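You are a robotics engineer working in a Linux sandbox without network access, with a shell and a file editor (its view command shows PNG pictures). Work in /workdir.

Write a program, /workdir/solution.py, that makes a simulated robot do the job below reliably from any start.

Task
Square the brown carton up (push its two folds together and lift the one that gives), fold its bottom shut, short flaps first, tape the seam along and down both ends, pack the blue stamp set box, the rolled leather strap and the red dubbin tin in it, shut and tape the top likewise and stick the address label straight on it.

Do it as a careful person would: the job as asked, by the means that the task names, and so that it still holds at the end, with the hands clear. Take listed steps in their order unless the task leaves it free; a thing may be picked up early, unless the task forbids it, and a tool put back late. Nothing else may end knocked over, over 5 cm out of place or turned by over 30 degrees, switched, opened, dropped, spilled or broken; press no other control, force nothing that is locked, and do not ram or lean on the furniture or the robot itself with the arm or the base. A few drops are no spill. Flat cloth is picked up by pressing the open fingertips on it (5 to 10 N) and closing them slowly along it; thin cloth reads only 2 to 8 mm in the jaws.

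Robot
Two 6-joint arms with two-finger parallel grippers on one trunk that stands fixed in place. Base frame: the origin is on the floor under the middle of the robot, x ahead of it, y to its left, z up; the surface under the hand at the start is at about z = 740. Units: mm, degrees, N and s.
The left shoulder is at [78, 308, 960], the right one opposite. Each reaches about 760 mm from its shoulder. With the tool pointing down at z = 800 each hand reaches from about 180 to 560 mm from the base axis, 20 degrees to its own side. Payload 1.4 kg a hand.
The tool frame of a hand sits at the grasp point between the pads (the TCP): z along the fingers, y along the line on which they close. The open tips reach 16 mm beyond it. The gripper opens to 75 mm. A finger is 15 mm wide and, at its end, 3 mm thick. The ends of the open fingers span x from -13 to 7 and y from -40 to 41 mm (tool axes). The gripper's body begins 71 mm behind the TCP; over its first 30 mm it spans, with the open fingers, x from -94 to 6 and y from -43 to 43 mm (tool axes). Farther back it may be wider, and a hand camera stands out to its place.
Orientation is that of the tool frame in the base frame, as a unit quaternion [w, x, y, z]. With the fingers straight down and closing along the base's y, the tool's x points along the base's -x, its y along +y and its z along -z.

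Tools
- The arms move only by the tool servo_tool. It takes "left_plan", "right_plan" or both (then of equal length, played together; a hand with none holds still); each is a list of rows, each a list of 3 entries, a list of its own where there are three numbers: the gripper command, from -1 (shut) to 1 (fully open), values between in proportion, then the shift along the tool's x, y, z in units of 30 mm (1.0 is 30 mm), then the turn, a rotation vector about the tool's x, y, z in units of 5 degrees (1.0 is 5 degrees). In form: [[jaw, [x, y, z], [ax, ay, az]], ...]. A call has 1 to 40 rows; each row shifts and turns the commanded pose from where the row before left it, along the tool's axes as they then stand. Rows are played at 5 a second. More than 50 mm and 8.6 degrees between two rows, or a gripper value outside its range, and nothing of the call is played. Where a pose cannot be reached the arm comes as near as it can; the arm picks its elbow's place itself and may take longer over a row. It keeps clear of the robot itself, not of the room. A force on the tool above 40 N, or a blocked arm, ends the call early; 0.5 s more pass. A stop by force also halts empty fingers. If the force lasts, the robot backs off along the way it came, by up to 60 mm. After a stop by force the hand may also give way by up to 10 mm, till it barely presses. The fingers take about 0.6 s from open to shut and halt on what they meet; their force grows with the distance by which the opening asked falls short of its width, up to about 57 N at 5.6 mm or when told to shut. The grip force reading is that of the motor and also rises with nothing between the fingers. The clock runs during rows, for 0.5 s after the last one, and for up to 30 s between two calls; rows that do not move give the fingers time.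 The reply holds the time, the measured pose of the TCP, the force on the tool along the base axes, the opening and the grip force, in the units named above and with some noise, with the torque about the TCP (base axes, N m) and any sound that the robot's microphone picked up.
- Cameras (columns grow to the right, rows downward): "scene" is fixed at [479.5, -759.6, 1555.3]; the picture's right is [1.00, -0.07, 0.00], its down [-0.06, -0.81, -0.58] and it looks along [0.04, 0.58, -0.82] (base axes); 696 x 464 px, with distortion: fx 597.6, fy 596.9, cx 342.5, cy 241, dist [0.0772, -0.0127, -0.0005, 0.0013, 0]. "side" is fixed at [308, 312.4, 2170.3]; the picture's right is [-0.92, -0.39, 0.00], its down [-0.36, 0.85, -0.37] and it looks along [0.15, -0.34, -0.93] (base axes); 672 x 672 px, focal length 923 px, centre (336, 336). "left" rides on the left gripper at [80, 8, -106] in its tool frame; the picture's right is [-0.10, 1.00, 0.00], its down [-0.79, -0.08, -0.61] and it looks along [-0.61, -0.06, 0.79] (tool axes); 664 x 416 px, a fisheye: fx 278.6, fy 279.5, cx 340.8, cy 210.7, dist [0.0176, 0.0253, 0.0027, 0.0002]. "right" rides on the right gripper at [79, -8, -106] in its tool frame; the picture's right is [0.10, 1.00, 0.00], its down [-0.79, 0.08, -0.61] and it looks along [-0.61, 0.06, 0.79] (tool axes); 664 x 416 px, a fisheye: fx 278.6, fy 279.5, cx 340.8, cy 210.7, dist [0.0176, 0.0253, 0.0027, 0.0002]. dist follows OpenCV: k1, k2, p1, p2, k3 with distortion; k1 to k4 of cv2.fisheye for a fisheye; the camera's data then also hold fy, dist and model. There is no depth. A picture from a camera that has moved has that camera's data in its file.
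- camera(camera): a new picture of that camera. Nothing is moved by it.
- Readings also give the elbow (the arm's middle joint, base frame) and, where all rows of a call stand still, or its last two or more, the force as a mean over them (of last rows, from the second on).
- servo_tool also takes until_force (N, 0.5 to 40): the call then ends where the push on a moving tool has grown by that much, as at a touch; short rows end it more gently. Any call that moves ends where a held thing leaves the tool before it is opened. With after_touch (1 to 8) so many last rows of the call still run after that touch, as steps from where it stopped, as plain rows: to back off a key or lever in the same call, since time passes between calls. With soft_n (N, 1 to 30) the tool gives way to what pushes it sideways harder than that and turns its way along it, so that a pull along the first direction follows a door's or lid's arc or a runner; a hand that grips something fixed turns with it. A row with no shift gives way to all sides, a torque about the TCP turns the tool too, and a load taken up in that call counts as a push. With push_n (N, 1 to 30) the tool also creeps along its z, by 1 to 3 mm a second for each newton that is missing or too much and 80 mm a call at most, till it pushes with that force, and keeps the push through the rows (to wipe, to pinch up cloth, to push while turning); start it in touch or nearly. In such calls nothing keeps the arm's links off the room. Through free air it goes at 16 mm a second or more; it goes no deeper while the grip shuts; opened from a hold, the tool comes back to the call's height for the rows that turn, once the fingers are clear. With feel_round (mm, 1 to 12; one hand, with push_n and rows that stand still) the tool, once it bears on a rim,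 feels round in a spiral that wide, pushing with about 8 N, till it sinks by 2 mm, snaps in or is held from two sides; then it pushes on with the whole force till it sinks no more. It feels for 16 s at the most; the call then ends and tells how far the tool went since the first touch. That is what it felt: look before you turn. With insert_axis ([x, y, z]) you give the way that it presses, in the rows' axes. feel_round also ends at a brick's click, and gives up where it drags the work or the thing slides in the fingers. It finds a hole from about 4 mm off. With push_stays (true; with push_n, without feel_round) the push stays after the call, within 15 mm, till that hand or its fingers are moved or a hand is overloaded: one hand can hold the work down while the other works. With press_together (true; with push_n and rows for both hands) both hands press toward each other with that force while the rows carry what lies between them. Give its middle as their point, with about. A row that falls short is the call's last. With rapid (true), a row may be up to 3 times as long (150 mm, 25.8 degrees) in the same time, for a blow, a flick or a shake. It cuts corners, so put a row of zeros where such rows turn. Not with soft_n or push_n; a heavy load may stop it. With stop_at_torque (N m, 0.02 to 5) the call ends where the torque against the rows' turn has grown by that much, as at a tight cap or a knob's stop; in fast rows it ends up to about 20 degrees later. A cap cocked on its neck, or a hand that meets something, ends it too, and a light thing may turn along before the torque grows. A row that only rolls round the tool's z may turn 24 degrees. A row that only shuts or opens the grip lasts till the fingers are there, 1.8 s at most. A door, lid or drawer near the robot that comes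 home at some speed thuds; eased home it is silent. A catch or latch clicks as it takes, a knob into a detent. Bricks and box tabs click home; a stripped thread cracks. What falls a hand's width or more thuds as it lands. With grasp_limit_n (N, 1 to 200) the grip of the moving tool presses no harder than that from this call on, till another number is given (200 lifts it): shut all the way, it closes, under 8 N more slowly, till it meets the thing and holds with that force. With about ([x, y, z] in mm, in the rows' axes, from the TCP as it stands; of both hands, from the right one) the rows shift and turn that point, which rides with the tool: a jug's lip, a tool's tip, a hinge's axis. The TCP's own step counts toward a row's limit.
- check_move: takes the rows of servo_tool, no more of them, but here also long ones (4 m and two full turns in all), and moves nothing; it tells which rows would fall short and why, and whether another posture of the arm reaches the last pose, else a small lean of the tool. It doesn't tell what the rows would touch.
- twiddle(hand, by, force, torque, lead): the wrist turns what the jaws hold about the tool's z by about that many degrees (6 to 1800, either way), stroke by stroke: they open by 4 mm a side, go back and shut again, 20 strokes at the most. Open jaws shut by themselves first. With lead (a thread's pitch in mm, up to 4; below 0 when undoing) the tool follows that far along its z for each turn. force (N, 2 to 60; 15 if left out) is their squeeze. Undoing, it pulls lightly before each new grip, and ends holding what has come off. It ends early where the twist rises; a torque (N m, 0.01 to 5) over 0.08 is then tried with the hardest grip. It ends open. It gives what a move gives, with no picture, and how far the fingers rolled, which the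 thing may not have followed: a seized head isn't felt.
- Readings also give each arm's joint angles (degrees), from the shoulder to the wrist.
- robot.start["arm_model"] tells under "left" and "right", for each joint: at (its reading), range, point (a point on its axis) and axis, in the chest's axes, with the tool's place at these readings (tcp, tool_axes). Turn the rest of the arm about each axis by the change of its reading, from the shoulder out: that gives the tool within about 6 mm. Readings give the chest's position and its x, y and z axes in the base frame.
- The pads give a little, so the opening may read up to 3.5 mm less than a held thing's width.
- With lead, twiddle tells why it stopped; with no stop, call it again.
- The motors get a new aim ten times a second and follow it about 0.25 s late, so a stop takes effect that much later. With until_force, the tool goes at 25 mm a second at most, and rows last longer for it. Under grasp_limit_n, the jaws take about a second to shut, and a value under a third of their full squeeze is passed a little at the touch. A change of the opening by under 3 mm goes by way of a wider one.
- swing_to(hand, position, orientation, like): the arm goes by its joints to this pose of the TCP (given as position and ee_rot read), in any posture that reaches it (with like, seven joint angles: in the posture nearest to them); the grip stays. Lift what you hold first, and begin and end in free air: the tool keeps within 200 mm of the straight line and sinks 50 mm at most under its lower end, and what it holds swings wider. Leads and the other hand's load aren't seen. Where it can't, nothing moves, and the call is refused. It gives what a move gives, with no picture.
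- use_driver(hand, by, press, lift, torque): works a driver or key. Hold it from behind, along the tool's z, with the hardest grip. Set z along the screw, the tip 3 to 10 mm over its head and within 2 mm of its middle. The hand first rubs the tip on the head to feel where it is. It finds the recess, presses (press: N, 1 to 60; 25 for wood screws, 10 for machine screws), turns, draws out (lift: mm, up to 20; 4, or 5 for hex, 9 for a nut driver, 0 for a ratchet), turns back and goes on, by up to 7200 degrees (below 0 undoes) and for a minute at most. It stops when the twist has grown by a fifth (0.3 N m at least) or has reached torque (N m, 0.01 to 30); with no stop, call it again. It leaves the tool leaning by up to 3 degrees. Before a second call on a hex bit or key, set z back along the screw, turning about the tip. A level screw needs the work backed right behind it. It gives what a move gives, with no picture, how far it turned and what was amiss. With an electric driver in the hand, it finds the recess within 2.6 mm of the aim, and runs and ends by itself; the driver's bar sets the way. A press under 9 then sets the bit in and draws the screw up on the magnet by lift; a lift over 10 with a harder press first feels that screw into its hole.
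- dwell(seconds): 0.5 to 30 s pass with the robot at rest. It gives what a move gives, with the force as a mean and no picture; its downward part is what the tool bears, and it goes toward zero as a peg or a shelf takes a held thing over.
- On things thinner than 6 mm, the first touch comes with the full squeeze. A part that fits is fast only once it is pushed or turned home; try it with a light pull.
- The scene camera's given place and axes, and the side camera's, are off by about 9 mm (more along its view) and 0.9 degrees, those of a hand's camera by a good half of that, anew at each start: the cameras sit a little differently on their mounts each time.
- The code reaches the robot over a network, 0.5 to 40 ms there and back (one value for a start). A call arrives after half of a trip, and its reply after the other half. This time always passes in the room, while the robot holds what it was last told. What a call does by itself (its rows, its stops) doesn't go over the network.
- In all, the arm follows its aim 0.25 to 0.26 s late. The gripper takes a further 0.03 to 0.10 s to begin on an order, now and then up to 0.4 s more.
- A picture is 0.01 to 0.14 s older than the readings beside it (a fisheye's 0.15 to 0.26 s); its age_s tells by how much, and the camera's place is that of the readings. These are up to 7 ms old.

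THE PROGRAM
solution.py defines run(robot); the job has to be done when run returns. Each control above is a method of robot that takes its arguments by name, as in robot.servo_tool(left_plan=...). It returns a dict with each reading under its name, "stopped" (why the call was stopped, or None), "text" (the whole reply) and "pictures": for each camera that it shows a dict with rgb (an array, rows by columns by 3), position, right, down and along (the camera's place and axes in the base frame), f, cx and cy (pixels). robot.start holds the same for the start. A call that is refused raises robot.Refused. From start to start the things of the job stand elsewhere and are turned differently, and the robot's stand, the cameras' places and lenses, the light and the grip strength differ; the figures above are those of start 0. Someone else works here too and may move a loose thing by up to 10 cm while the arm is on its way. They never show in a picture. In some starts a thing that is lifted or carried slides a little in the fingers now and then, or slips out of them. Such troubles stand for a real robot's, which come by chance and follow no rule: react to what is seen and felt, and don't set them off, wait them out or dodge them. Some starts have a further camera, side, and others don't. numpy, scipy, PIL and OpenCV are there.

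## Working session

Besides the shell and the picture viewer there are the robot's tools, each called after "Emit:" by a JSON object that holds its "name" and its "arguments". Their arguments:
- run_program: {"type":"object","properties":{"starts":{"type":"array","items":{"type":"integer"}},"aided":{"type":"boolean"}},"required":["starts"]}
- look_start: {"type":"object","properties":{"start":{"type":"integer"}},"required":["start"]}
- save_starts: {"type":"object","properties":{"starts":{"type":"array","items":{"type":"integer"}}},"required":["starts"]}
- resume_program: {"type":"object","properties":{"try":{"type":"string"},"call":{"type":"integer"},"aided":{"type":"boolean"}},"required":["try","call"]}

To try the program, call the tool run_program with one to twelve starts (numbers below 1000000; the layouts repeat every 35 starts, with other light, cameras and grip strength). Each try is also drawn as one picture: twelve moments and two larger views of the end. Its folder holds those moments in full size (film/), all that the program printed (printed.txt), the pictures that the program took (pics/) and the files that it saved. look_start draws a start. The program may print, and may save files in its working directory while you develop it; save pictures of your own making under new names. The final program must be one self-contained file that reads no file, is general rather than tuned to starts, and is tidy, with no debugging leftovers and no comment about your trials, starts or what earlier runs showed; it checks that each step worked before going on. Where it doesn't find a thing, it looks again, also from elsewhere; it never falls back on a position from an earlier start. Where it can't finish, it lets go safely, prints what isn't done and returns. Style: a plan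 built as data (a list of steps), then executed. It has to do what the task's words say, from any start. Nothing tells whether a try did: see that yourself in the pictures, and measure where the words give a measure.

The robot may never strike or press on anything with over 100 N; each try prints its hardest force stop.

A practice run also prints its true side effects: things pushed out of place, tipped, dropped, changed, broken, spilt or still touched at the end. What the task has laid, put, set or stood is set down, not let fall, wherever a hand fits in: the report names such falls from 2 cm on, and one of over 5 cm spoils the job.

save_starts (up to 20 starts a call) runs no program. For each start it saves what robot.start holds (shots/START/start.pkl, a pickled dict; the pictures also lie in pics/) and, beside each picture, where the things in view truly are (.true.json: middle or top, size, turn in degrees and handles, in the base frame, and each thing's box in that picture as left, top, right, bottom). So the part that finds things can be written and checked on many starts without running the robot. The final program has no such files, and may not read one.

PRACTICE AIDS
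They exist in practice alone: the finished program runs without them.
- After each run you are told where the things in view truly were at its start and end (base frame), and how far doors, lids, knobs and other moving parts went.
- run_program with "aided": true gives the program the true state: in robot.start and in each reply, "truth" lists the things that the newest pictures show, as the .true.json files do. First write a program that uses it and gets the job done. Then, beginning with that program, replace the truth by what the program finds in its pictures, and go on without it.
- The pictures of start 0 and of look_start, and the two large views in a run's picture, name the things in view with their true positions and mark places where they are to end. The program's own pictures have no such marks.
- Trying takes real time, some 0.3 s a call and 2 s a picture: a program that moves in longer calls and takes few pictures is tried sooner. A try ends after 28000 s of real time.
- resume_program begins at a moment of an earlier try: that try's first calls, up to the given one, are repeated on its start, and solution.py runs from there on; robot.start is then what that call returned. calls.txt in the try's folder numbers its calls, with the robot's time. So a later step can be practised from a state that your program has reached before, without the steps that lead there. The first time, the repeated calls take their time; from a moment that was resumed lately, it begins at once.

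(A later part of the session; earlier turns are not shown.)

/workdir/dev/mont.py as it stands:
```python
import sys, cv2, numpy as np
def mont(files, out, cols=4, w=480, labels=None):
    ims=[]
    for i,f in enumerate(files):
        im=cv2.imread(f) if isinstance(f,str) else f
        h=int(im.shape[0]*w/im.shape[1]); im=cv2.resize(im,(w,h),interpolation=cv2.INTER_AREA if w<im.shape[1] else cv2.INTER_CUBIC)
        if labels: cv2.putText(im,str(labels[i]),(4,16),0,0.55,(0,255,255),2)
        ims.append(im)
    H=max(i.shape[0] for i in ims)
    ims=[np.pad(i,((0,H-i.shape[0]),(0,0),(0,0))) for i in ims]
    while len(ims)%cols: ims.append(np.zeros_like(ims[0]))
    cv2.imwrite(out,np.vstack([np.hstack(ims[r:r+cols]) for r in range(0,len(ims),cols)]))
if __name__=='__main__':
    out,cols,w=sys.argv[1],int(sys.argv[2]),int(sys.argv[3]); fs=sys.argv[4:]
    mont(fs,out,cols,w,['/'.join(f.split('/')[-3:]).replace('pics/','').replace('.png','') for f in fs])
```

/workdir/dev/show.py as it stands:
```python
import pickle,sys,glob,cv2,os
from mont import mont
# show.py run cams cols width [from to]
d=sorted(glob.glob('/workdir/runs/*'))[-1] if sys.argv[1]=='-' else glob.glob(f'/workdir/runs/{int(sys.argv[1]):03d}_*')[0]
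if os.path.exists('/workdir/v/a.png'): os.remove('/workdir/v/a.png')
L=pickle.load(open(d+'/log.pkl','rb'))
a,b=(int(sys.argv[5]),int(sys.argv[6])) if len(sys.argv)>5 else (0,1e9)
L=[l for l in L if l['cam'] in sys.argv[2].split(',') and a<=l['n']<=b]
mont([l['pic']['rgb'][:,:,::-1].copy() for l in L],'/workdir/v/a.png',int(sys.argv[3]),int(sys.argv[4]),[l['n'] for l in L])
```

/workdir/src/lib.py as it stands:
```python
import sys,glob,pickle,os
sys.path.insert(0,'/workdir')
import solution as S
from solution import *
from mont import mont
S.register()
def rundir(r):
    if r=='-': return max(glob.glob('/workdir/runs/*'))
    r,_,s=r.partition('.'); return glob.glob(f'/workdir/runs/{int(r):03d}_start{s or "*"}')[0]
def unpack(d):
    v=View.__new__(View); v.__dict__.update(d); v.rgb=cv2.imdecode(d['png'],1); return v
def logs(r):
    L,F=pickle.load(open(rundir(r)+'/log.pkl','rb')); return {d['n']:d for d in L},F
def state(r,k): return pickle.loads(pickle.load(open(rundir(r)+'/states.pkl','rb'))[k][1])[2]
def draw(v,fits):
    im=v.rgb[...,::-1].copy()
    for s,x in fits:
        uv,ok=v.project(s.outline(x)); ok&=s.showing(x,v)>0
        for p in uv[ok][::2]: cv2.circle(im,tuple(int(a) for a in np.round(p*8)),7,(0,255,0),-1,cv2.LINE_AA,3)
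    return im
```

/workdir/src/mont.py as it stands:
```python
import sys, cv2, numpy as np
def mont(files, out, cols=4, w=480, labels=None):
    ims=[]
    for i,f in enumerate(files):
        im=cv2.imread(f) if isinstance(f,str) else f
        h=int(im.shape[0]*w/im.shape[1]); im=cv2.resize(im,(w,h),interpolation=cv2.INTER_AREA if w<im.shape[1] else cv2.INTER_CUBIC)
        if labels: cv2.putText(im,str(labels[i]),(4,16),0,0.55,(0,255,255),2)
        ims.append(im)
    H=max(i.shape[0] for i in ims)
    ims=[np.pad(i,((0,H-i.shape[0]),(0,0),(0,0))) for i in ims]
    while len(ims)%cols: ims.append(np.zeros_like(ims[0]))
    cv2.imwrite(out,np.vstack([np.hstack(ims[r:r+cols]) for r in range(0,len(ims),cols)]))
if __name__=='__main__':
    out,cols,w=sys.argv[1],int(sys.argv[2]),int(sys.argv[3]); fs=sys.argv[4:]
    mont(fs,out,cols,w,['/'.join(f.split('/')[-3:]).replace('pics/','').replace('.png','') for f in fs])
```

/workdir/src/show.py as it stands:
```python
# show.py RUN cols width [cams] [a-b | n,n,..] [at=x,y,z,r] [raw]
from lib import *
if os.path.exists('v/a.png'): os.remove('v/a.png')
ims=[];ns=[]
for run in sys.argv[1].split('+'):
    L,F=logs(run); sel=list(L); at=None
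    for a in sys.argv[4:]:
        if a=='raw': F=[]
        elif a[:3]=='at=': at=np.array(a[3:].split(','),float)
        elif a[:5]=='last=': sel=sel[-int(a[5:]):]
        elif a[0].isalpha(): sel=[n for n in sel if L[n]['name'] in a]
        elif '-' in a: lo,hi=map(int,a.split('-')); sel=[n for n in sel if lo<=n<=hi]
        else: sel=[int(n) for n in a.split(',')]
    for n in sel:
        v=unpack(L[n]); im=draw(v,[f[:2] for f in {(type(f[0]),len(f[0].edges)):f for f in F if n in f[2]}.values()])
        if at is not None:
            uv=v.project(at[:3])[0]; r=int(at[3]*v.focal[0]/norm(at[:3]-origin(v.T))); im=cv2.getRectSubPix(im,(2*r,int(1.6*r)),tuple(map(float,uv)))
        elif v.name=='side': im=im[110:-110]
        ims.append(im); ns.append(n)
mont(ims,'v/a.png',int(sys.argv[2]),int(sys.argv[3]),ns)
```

```bash
cd /workdir && wc -l src/*.py && python3 src/show.py 63 4 400 533-536 raw at=512,-264,800,190
```

```text
   223 src/a_geo.py
    47 src/b_cam.py
    17 src/build.py
   295 src/c_rig.py
   115 src/d_cal.py
    59 src/dry.py
    27 src/dry_extra.py
   245 src/e_see.py
    10 src/ed.py
   422 src/f_job.py
   346 src/g_job.py
    79 src/h_plan.py
    20 src/lib.py
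    15 src/mont.py
    22 src/o1.py
    17 src/o2.py
    12 src/o3.py
    16 src/o4.py
    15 src/o5.py
     8 src/o6.py
    22 src/opt.py
    20 src/show.py
    11 src/t1.py
    12 src/t2.py
    28 src/t3.py
    10 src/t4.py
     7 src/t5.py
    26 src/t_cal.py
    30 src/t_col.py
    15 src/t_col2.py
     6 src/t_gun.py
     9 src/t_hand.py
    17 src/t_lay.py
    24 src/t_orth.py
    24 src/t_see.py
     5 src/x_hand.py
    19 src/x_lab.py
    23 src/x_lab2.py
    22 src/x_self.py
    16 src/x_slip.py
    15 src/x_sq.py
    88 src/z_dev.py
  2459 total
```

```bash
cd /workdir && cat src/g_job.py
```

```text
from f_job import *
# ------------------------------------------------------------------------------------------ folding and taping


def on_flap(box, side, fold, depth, along, hand, force):
    """The pose and the push of a hand whose fingertip bears on an upper flap, or is 12 mm off it without force."""
    flap = turn(Z, 90 * side) @ shift((WIDE, LONG)[side % 2], along, HINGES[side]) @ turn(Y, -fold)
    return box @ pose(apply(flap, (3 if force else 15, 0, depth))) @ hand, (-force * (box @ flap)[:3, 0], origin(inv(hand)))


def press(job, touches, **options):
    job.rig.move({arm: T for arm, (T, _) in touches.items()}, {arm: push for arm, (_, push) in touches.items()}, **options)


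def fold_shut(job, place):
    """Folds the short flaps, then the long ones, and leaves the left hand holding them down.

    The left jaws straddle the far flap: one finger keeps the left flap down while both bend the far flap over it.
    """
    rig, left, right = job.rig, job.left, job.right
    put_carton(job, job.shapes['carton'], place)
    box = slant = None

    def fork(fold, force, across=21, opening=75):
        return on_flap(box, LEFT, fold, 47, -across, aim(-90, 71) @ shift(-5, opening / 2 + 2, -15), force)

    def tip(fold, force, yaw, pitch):
        return on_flap(box, RIGHT, fold, 54, 30, aim(yaw + 0.17 * fold, pitch + 0.11 * fold, 6) @ BY_TIP, force)

    def shorts(fold, force):
        return {left: fork(fold, force), right: tip(fold, force, *slant)}

    def near(fold, force):
        return on_flap(box, NEAR, fold, 62, -28, aim(18, 62 - 0.3 * fold, 38) @ BY_TIP, force)

    def astride(fold, force):
        return on_flap(box, FAR, fold, 50, 76, aim(-90, 74 - 0.2 * fold) @ shift(-3, -39, -15), force)

    def folded(*folds):
        job.note('carton', np.r_[job.places['carton'][:3], 0, folds])

    def come():
        nonlocal box, slant
        box, slants = job.frame('carton'), vec(*every((28, 22, 16, 10), (48, 54, 60, 66)))
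        ways = np.stack([tip(fold, force, *slants.T)[0] for fold, force in ((-18, 0), (0, 0), (30, 1), (60, 1), (94, 1))], 1)
        context = dict(ignore=['carton'], also=rig.room['carton'][4:7:2], opening=0, other=NOTHING)
        slant = slants[rig.choose(right, ways, norm(slants - slants[0]) / 3, **context)]
        for (arm, (T, _)), opening in zip(shorts(-18, 0).items(), (75, 0)):
            rig.travel(arm, T, opening)
    job.approach('carton', rig.arms, come)
    press(job, shorts(0, 0), settle=1)
    for fold, force in ((0, 0.2), (18, 4.5), (37, 5.5), (56, 5.5), (75, 5.5), (94, 4.5)):
        press(job, shorts(fold, force), step=6, settle=fold > 0)
    require(max(left.above, right.above) < 8, 'the short flaps are not down')
    press(job, {left: fork(94, 3.5, WIDE - 7, 10)}, openings={left: 10}, rows=9)
    hinge = box @ shift(WIDE, 0, HINGES[FAR])
    rig.move({left: hinge @ turn(Y, -np.linspace(12, 48, 4)) @ inv(hinge) @ left.goal})
    folded(42, 90, 0, 90)
    rig.move({right: shift(z=22) @ right.goal}, {right: NO_FORCE})
    rig.travel(right, pose(-20 * box[:3, 0]) @ near(0, 0)[0])
    for fold, force in ((0, 0.2), (18, 4.5), (37, 6), (56, 6.5), (74, 7), (90, 12)):
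        press(job, {right: near(fold, force), left: (left.goal, (-force * cos(fold) * box[:3, 0] - 3.5 * Z, left.push[1]))}, step=6)
    require(right.above < 9, 'the near flap is not down')
    rig.move({left: shift(z=16) @ left.goal}, {left: NO_FORCE}, openings={left: 36})
    rig.move({left: left.goal @ shift(z=-110)}, step=20)
    folded(20, 90, 90, 90)
    job.search('carton', [study(v) for v in rig.look(left, right)], job.places['carton'], (20, 20, 12, 0, 25, 0, 0, 0))
    box, rest = job.frame('carton'), job.places['carton'][4 + FAR]
    rig.travel(left, astride(rest, 0)[0] @ shift(z=-70), 75)
    for fold, force in ((rest, 0), (rest + 18, 5), (62, 8), (77, 8), (90, 12)):
        press(job, {left: astride(fold, force)}, step=7)
    rig.move({right: shift(z=30) @ right.goal}, {right: NO_FORCE, left: -13 * Z})
    folded(90, 90, 90, 90)
    require(left.above < 9, 'the long flaps are not down')
    job.brace = left.goal, left.push


# The roller's way: place along the seam, height over the top, the gun's lean, and its push along and up.
TAPE_START = [(-165, -55, -15, 0, 0), (-146, -55, -15, 0, 0)]
TAPE_FIRST_HALF = [(-136, -55, -15, 6, 0), (-136, -12, -15, 6, 0), (-137, 3, -14, 1.5, 0), (-131, 15, -10, 0.5, 0),
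                   (-112, 14, -5, 0, -2), (-104, 12, 0, 0, -6), (-10, 12, 8, 0, -6)]
TAPE_SECOND_HALF = [(105, 12, 35, 0, -6), (124, 13, 42, 0, -2), (136, 9, 46, -0.5, -0.5), (138, -10, 48, -2, 0),
                    (136, -16, 48, -6, 0), (136, -55, 48, -6, 0)]
TAPE_CUT = [(138, -55, 30, -4, 0), (142, -55, 15, -3, 0), (175, -45, 10, 0, 0), (180, 50, 10, 0, 0)]


def tape_seam(job):
    rig, left, right = job.rig, job.left, job.right

    def roller(along, height, lean, forward, upward):
        box, grasp = job.frame('carton'), job.grasp[right]
        gun = box @ shift(0, along, TOP + height) @ turn(X, -lean) @ turn(Y, -90) @ turn(Z, 180) @ pose(-ROLLER)
        return gun @ grasp, (box[:3, :3] @ (0, forward, upward), apply(inv(grasp), ROLLER))

    def roll(way):
        rig.heard = ''
        for stop in way:
            press(job, {right: roller(*stop)}, step=6)
        return rig.heard
    if norm(origin(left.here - job.brace[0])) > 25:
        rig.travel(left, shift(z=30) @ job.brace[0], 0)
    press(job, {left: job.brace}, step=6)
    park_gun(job)
    job.watch(right, origin(job.frame('carton')), 330, 45)
    job.find('carton', [right])
    take_gun(job, TAPING_GRASPS)
    rig.travel(right, roller(*TAPE_START[0])[0], step=30)
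    check_gun(job)
    press(job, {right: roller(*TAPE_START[1])}, settle=3)
    require(roll(TAPE_FIRST_HALF).count('rip') > 3, 'the tape has not taken')
    hold = job.frame('carton') @ shift(66, 78, TOP + 3) @ aim(-112, 61, -42) @ BY_TIP
    job.brace = hold, -14 * Z
    rig.move({left: [shift(z=30) @ left.goal, shift(z=30) @ hold]}, {left: NO_FORCE}, openings={left: 0})
    press(job, {left: job.brace}, step=6)
    require(roll(TAPE_SECOND_HALF).count('rip') > 4, 'the tape has not been laid to the end')
    require('snap' in roll(TAPE_CUT), 'the tape is not cut')
    rig.move({left: shift(z=40) @ hold}, {left: NO_FORCE})
    lay_gun(job, GUN_STAND)
    require(not bare_spots(job).any(), 'the tape does not cover the seam and both ends')


def bare_spots(job):
    """For spots along the seam and down both ends: whether they are seen, and no yellower than the card beside them."""
    box, spots = job.frame('carton'), vec(0, [-LONG - 2, -95, -30, 30, 95, LONG + 2], TOP - np.array([32, 0, 0, 0, 0, 32]))
    for arm, side in zip(job.rig.arms, (1, -1)):
        job.watch(arm, apply(box, (0, side * LONG, TOP - 20)), 270, 45, side * box[:3, 1])
    views = [study(v) for v in job.rig.look(*job.rig.arms)]
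    job.find('carton', job.rig.arms, views)
    box, seen, taped = job.frame('carton'), False, False
    points = np.stack([apply(box, spots + across * X) for across in (-55, -10, 10, 55)])
    for view in views:
        facing = (unit(apply(inv(box), origin(view.T)) - spots) * [-Y, Z, Z, Z, Z, Y]).sum(-1) > 0.25
        plain = facing & np.multiply(*view.sample(view.open, points)).all(0)
        yellow = view.sample(view.yellow, points)[0]
        seen, taped = seen | plain, taped | plain & (yellow[1:3].mean(0) > yellow[::3].mean(0) + 0.12)
    return seen & ~taped


# ----------------------------------------------------------------------------------------------------- packing

# For each of the goods: the hand's pitches, and its berth across and along the carton.
BERTHS = {'stamp set box': ((0, -8, 8), 36, (0, -14, 14)), 'leather strap': ((16, 22), -34, (-44, -40, -36, -32)),
          'dubbin tin': ((-12, -18), -34, (44, 40, 36, 32))}
CARTON_FLOOR = TABLE + 8


def footing(job, places):
    """The frames at the feet of things that stand at these places, on the tray or on the table."""
    x, y, yaw = np.moveaxis(places, -1, 0)
    on_tray = (np.abs(apply(inv(job.frame('tray')), vec(x, y, 0))) < 85).all(-1)
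    return spot(x, y, TABLE + 4 * on_tray, yaw)


def grasps_on(shape, pitches):
    return shift(z=shape.bounds[1][2] - 9) @ aim(*every(np.arange(90, 450, shape.turns), pitches))


def body_of(name):
    """Balls that cover one of the goods."""
    if name == 'stamp set box':
        return vec(*every((-10, 10), (-40, 0, 40), 18, 18))
    return np.array([(0, 0, 19, 30.0)])


def down_to(poses):
    return shift(z=np.array([85, 40, 0])) @ poses[..., None, :, :]


def pick(job, arm, name, pitches):
    rig = job.rig

    def way_in():
        paths = down_to(footing(job, job.places[name]) @ grasps_on(job.shapes[name], pitches))
        return paths[rig.choose(arm, paths, np.arange(len(paths)) % len(pitches) * 4, opening=70, ignore=[name, 'tray', 'table'])]
    job.approach(name, [arm], lambda: rig.travel(arm, way_in()[0], 70))
    path = way_in()
    rig.move({arm: path[1]}, step=20, settle=1)
    rig.move({arm: path[2]}, settle=1)
    rig.jaws({arm: 0}, force=20)
    require(abs(arm.width - 2 * job.shapes[name].bounds[1][0]) < 8, f'the {name} is not in the hand')
    job.hold(arm, name, inv(footing(job, job.places[name])) @ path[2], body_of(name))
    rig.move({arm: path[0]}, step=15)


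def set_down(job, arm, path, aside=0 * Z):
    """Brings what a hand holds down a path, lets go of it there and goes back up. It steps aside if it lands on something."""
    rig = job.rig
    rig.travel(arm, path[0], step=30, settle=1)
    try:
        rig.move({arm: path[1:-1]}, step=15, settle=1)
        for steps in range(4):
            rig.feel_down(arm, pose(steps * aside) @ path[-1], 7.5)
            if arm.goal[2, 3] < path[-1, 2, 3] + 10 or steps == 3:
                break
            rig.move({arm: pose(np.array([8 * Z, 8 * Z + aside])) @ arm.goal}, settle=1)
        require(arm.width > 20, f'the {job.holding[arm]} has slipped out')
        job.let_go(arm)
        rig.jaws({arm: arm.width + 11})
    finally:
        rig.move({arm: path[(path[:, 2, 3] > arm.here[2, 3] + 10)[1:].sum()::-1]}, step=18)


def ease_of_fetching(job, name, feet):
    paths = down_to(feet[:, None] @ grasps_on(job.shapes[name], BERTHS[name][0]))[:, :, ::2]
    return job.rig.rate(job.right, paths, opening=70, ignore=[name, 'tray', 'table'], other=NOTHING).max(-1)


def free_places(job, name):
    """Where a thing could stand, on the tray or on the table beside it, and how easily the right hand takes it from there."""
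    rig, tray = job.rig, job.frame('tray')
    x, y, yaw = every(np.arange(-76, 30, 12), np.arange(-300, 50, 10), np.arange(0, job.shapes[name].turns, 15))
    feet = footing(job, np.c_[apply(tray, vec(x, y, 0))[:, :2], yaw + yaw_of(tray)])
    balls = carry(feet, body_of(name))
    on_tray = (np.abs(apply(inv(tray), balls[..., :3])[..., :2]) + balls[..., 3:] < (82, 77)).all((1, 2))
    beside = (off_blocks(balls * [1, 1, 0, 1] + [0, 0, TABLE + 6, 0], rig.room['tray']) > 6) & (balls[..., 0] > tray[0, 3] - 92)
    others = [b for thing, group in rig.room.items() if thing not in (name, 'tray', 'table') for b in group]
    feet = feet[(on_tray | beside.all(1)) & (off_blocks(balls, others).min(1) > 8) & (np.abs(origin(feet)[:, 1]) < 110)]
    return feet, ease_of_fetching(job, name, feet)


def hand_over(job, name):
    """The left hand stands a thing where the right one can take it."""
    rig, left = job.rig, job.left
    feet, ease = free_places(job, name)
    require((ease > 2).any(), f'there is no place to hand the {name} over')
    feet, ease = feet[ease > 2], ease[ease > 2]
    job.rest(job.right)
    context = dict(opening=64, ignore=[name, 'tray', 'table'])
    onward = {pitch: rig.rate(left, down_to(feet[::len(feet) // 40 + 1, None] @ grasps_on(job.shapes[name], pitch)), **context).max()
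              for pitch in (0, 15, -15, 30)}
    pick(job, left, name, [pitch for pitch in onward if onward[pitch] > max(onward.values()) - 8])
    turns = turn(Z, np.arange(0, 360, max(job.shapes[name].turns, 30)))
    paths = down_to(feet[:, None] @ turns @ job.grasp[left]).reshape(-1, 3, 4, 4)
    path = paths[rig.choose(left, paths, -np.repeat(ease, len(turns)), **context)]
    set_down(job, left, path)


def is_packed(job, name):
    """Looks down into the carton for the thing's colour."""
    box = job.frame('carton')
    job.watch(job.right, apply(box, (0, 0, -15)), 320, 4)
    view = study(job.rig.look(job.right, fixed=False)[0])
    points = apply(box, patch(np.arange(-80, 81, 5), np.arange(-115, 116, 5), -15))
    shows = np.multiply(*view.sample(view.colours[SHAPES[name].marks[0][0]], points[None]))[0] > 0
    return (shows & ~job.behind_carton(points, origin(view.T))).sum() > 20


def pack(job, name):
    if name in job.rig.room or not is_packed(job, name):
        job.find_again(name)
        if ease_of_fetching(job, name, footing(job, job.places[name][None]))[0] < 4:
            hand_over(job, name)
        stow(job, name)
        del job.rig.room[name]
        require(is_packed(job, name), f'the {name} is not in the carton')


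def stow(job, name):
    rig, right = job.rig, job.right
    pitches, across, alongs = BERTHS[name]
    job.rest(job.left)
    pick(job, right, name, pitches)
    rise, share = np.array([(195, 0.92), (145, 0.85), (95, 0.7), (45, 0.5), (0, 0)]).T
    twists = (-6, 0) if name == 'stamp set box' else (0, 7, 14)
    twist, along, drift, tilt = (a[:, None] for a in every(twists, alongs, (-5, 0, 5, 10), (12, 19, 26, 5)))
    upright = pose(R=job.grasp[right][:3, :3])
    upright = turn(Z, -heading(upright[:3, 1])) @ upright
    floor = spot(*job.places['carton'][:2], CARTON_FLOOR + job.grasp[right][2, 3] + 1, job.places['carton'][2])
    tilt = 0.28 * across * (1 - share) + tilt * share ** 2
    paths = floor @ shift(across + (drift - across) * share, along, rise) @ turn(Y, -tilt) @ turn(Z, twist) @ upright
    context = dict(opening=60, graze=6, ignore=['table', 'carton'], also=rig.room['carton'][:8])
    set_down(job, right, paths[rig.choose(right, paths, np.abs(along[:, 0] - alongs[0]) * 1.5, **context)], 9 * floor[:3, :3] @ unit(vec(across, 2 * alongs[0], 0)))


# --------------------------------------------------------------------------------------------------- the label

LABEL_FIELD = spot(43, 0, TOP, -90)  # on the far flap, along the seam
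FREE_LENGTH = 95  # of the label beyond the fingertips


def peel_label(job):
    """Pinches the end that overhangs the feeder, and lifts it over the rest so that the label peels. Gives the pinch."""
    rig, left = job.rig, job.left
    skew, pitch, roll = (a[:, None] for a in every((0, 15, -15, 30, -30), (60, 70, 50), (90, -90)))
    pinches = turn(Z, roll) @ turn(Y, skew) @ BY_TIP
    back, peeled, steeper = np.array([(55, 0, 0), (27, 0, 0), (0, 0, 0), (0, 25, 8), (0, 60, 10), (0, 135, 5)]).T
    job.approach('label', [left], lambda: job.watch(left, origin(job.frame('label')) + 815 * Z, 200, 25))
    paths = job.frame('label') @ shift(-39 - back + 0.4 * peeled, 0, 815 + 0.8 * peeled) @ aim(0, pitch - steeper) @ pinches
    best = rig.choose(left, paths, np.arange(len(paths)), opening=40, ignore=['label'])
    rig.travel(left, paths[best, 0], 40)
    for T in paths[best, 1:3]:
        rig.move({left: T}, settle=2)
    rig.jaws({left: 0})
    rig.move({left: paths[best, 3:]}, step=5)
    view = study(rig.look(left, fixed=False)[0])
    feeder = apply(job.frame('label'), patch((0, 25, 50), (-25, 0, 25), 815))
    require(np.multiply(*view.sample(view.colours['white'], feeder[None])).mean() < 0.1, 'the label is still on the feeder')
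    left.held = carry(inv(pinches[best, 0]), vec(*every(5, (-22, 22), (20, 50, 80), 18)))
    return pinches[best, 0]


def draw_near(job):
    way = np.r_[(WORK - job.places['carton'][:3])[:2], 0]
    if norm(way) > 25:
        slide_carton(job, way)


def stick_label(job):
    """Lays the label on the top, far end first, pins it while the left hand lets go, and dabs it down all over."""
    rig, left, right = job.rig, job.left, job.right
    put_carton(job, UPRIGHT, WORK, 70)
    job.rest(right)
    pinch = peel_label(job)
    field = job.frame('carton') @ LABEL_FIELD
    rise = np.array([55, 42, 32, 22, 12, 4])
    paths = field @ shift(57 - FREE_LENGTH * cos(rise), 0, FREE_LENGTH * sin(rise)) @ aim(0, np.array([[62], [68], [56]])) @ pinch
    path = paths[rig.choose(left, paths, np.arange(3) * 5, opening=0, touching=20, other=NOTHING)]
    points = field @ pose(np.r_[[(25, 0, 0)], patch((40, 0, -40), (-23, 0, 23), 0)])
    yaw, pitch, spin = every(np.arange(60, 200, 15), (25, 40), (-60, -30, 0, 30, 60))
    ways = points @ (aim(yaw, pitch, spin) @ BY_TIP)[:, None]
    beside = rig.rate(right, ways[:, :1], opening=0, touching=4, other=left.balls(left.joints(path[-1])))
    dabs = ways[rig.choose(right, ways, -beside, opening=0, touching=4, other=NOTHING)]
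    rig.travel(left, path[0], step=30, settle=2)
    rig.move({left: path[1:]}, step=5)
    left.held = NOTHING
    rig.travel(right, shift(z=35) @ dabs[0], 0)
    rig.move({right: dabs[0]}, {right: -6 * Z}, step=8)
    rig.move({left: shift(z=5) @ left.goal}, openings={left: 10}, rows=3)
    rig.move({left: left.goal @ shift(z=-60)}, step=6)
    job.watch(left, origin(field), 330, 50)
    for T in dabs[1:]:
        rig.move({right: shift(z=14) @ np.array([right.goal, T])}, {right: NO_FORCE}, rows=2)
        rig.move({right: T}, {right: -9 * Z}, step=5)
    rig.move({right: shift(z=50) @ right.goal}, {right: NO_FORCE})


def check_label(job):
    field = job.frame('carton') @ LABEL_FIELD
    job.rest(job.left)
    job.watch(job.right, origin(field), 280, 30)
    views = [study(v) for v in job.rig.look(job.right)]
    job.find('carton', [job.right], views)
    field = job.frame('carton') @ LABEL_FIELD
    sureness, place = job.match(STUCK_LABEL, views, np.r_[origin(field)[:2], yaw_of(field)], np.array([40, 40, 25]), 400)
    require(sureness > 0.42, 'the label is not on the top')
    require(abs(place[2] - yaw_of(field)) < 8, 'the label is crooked')
```

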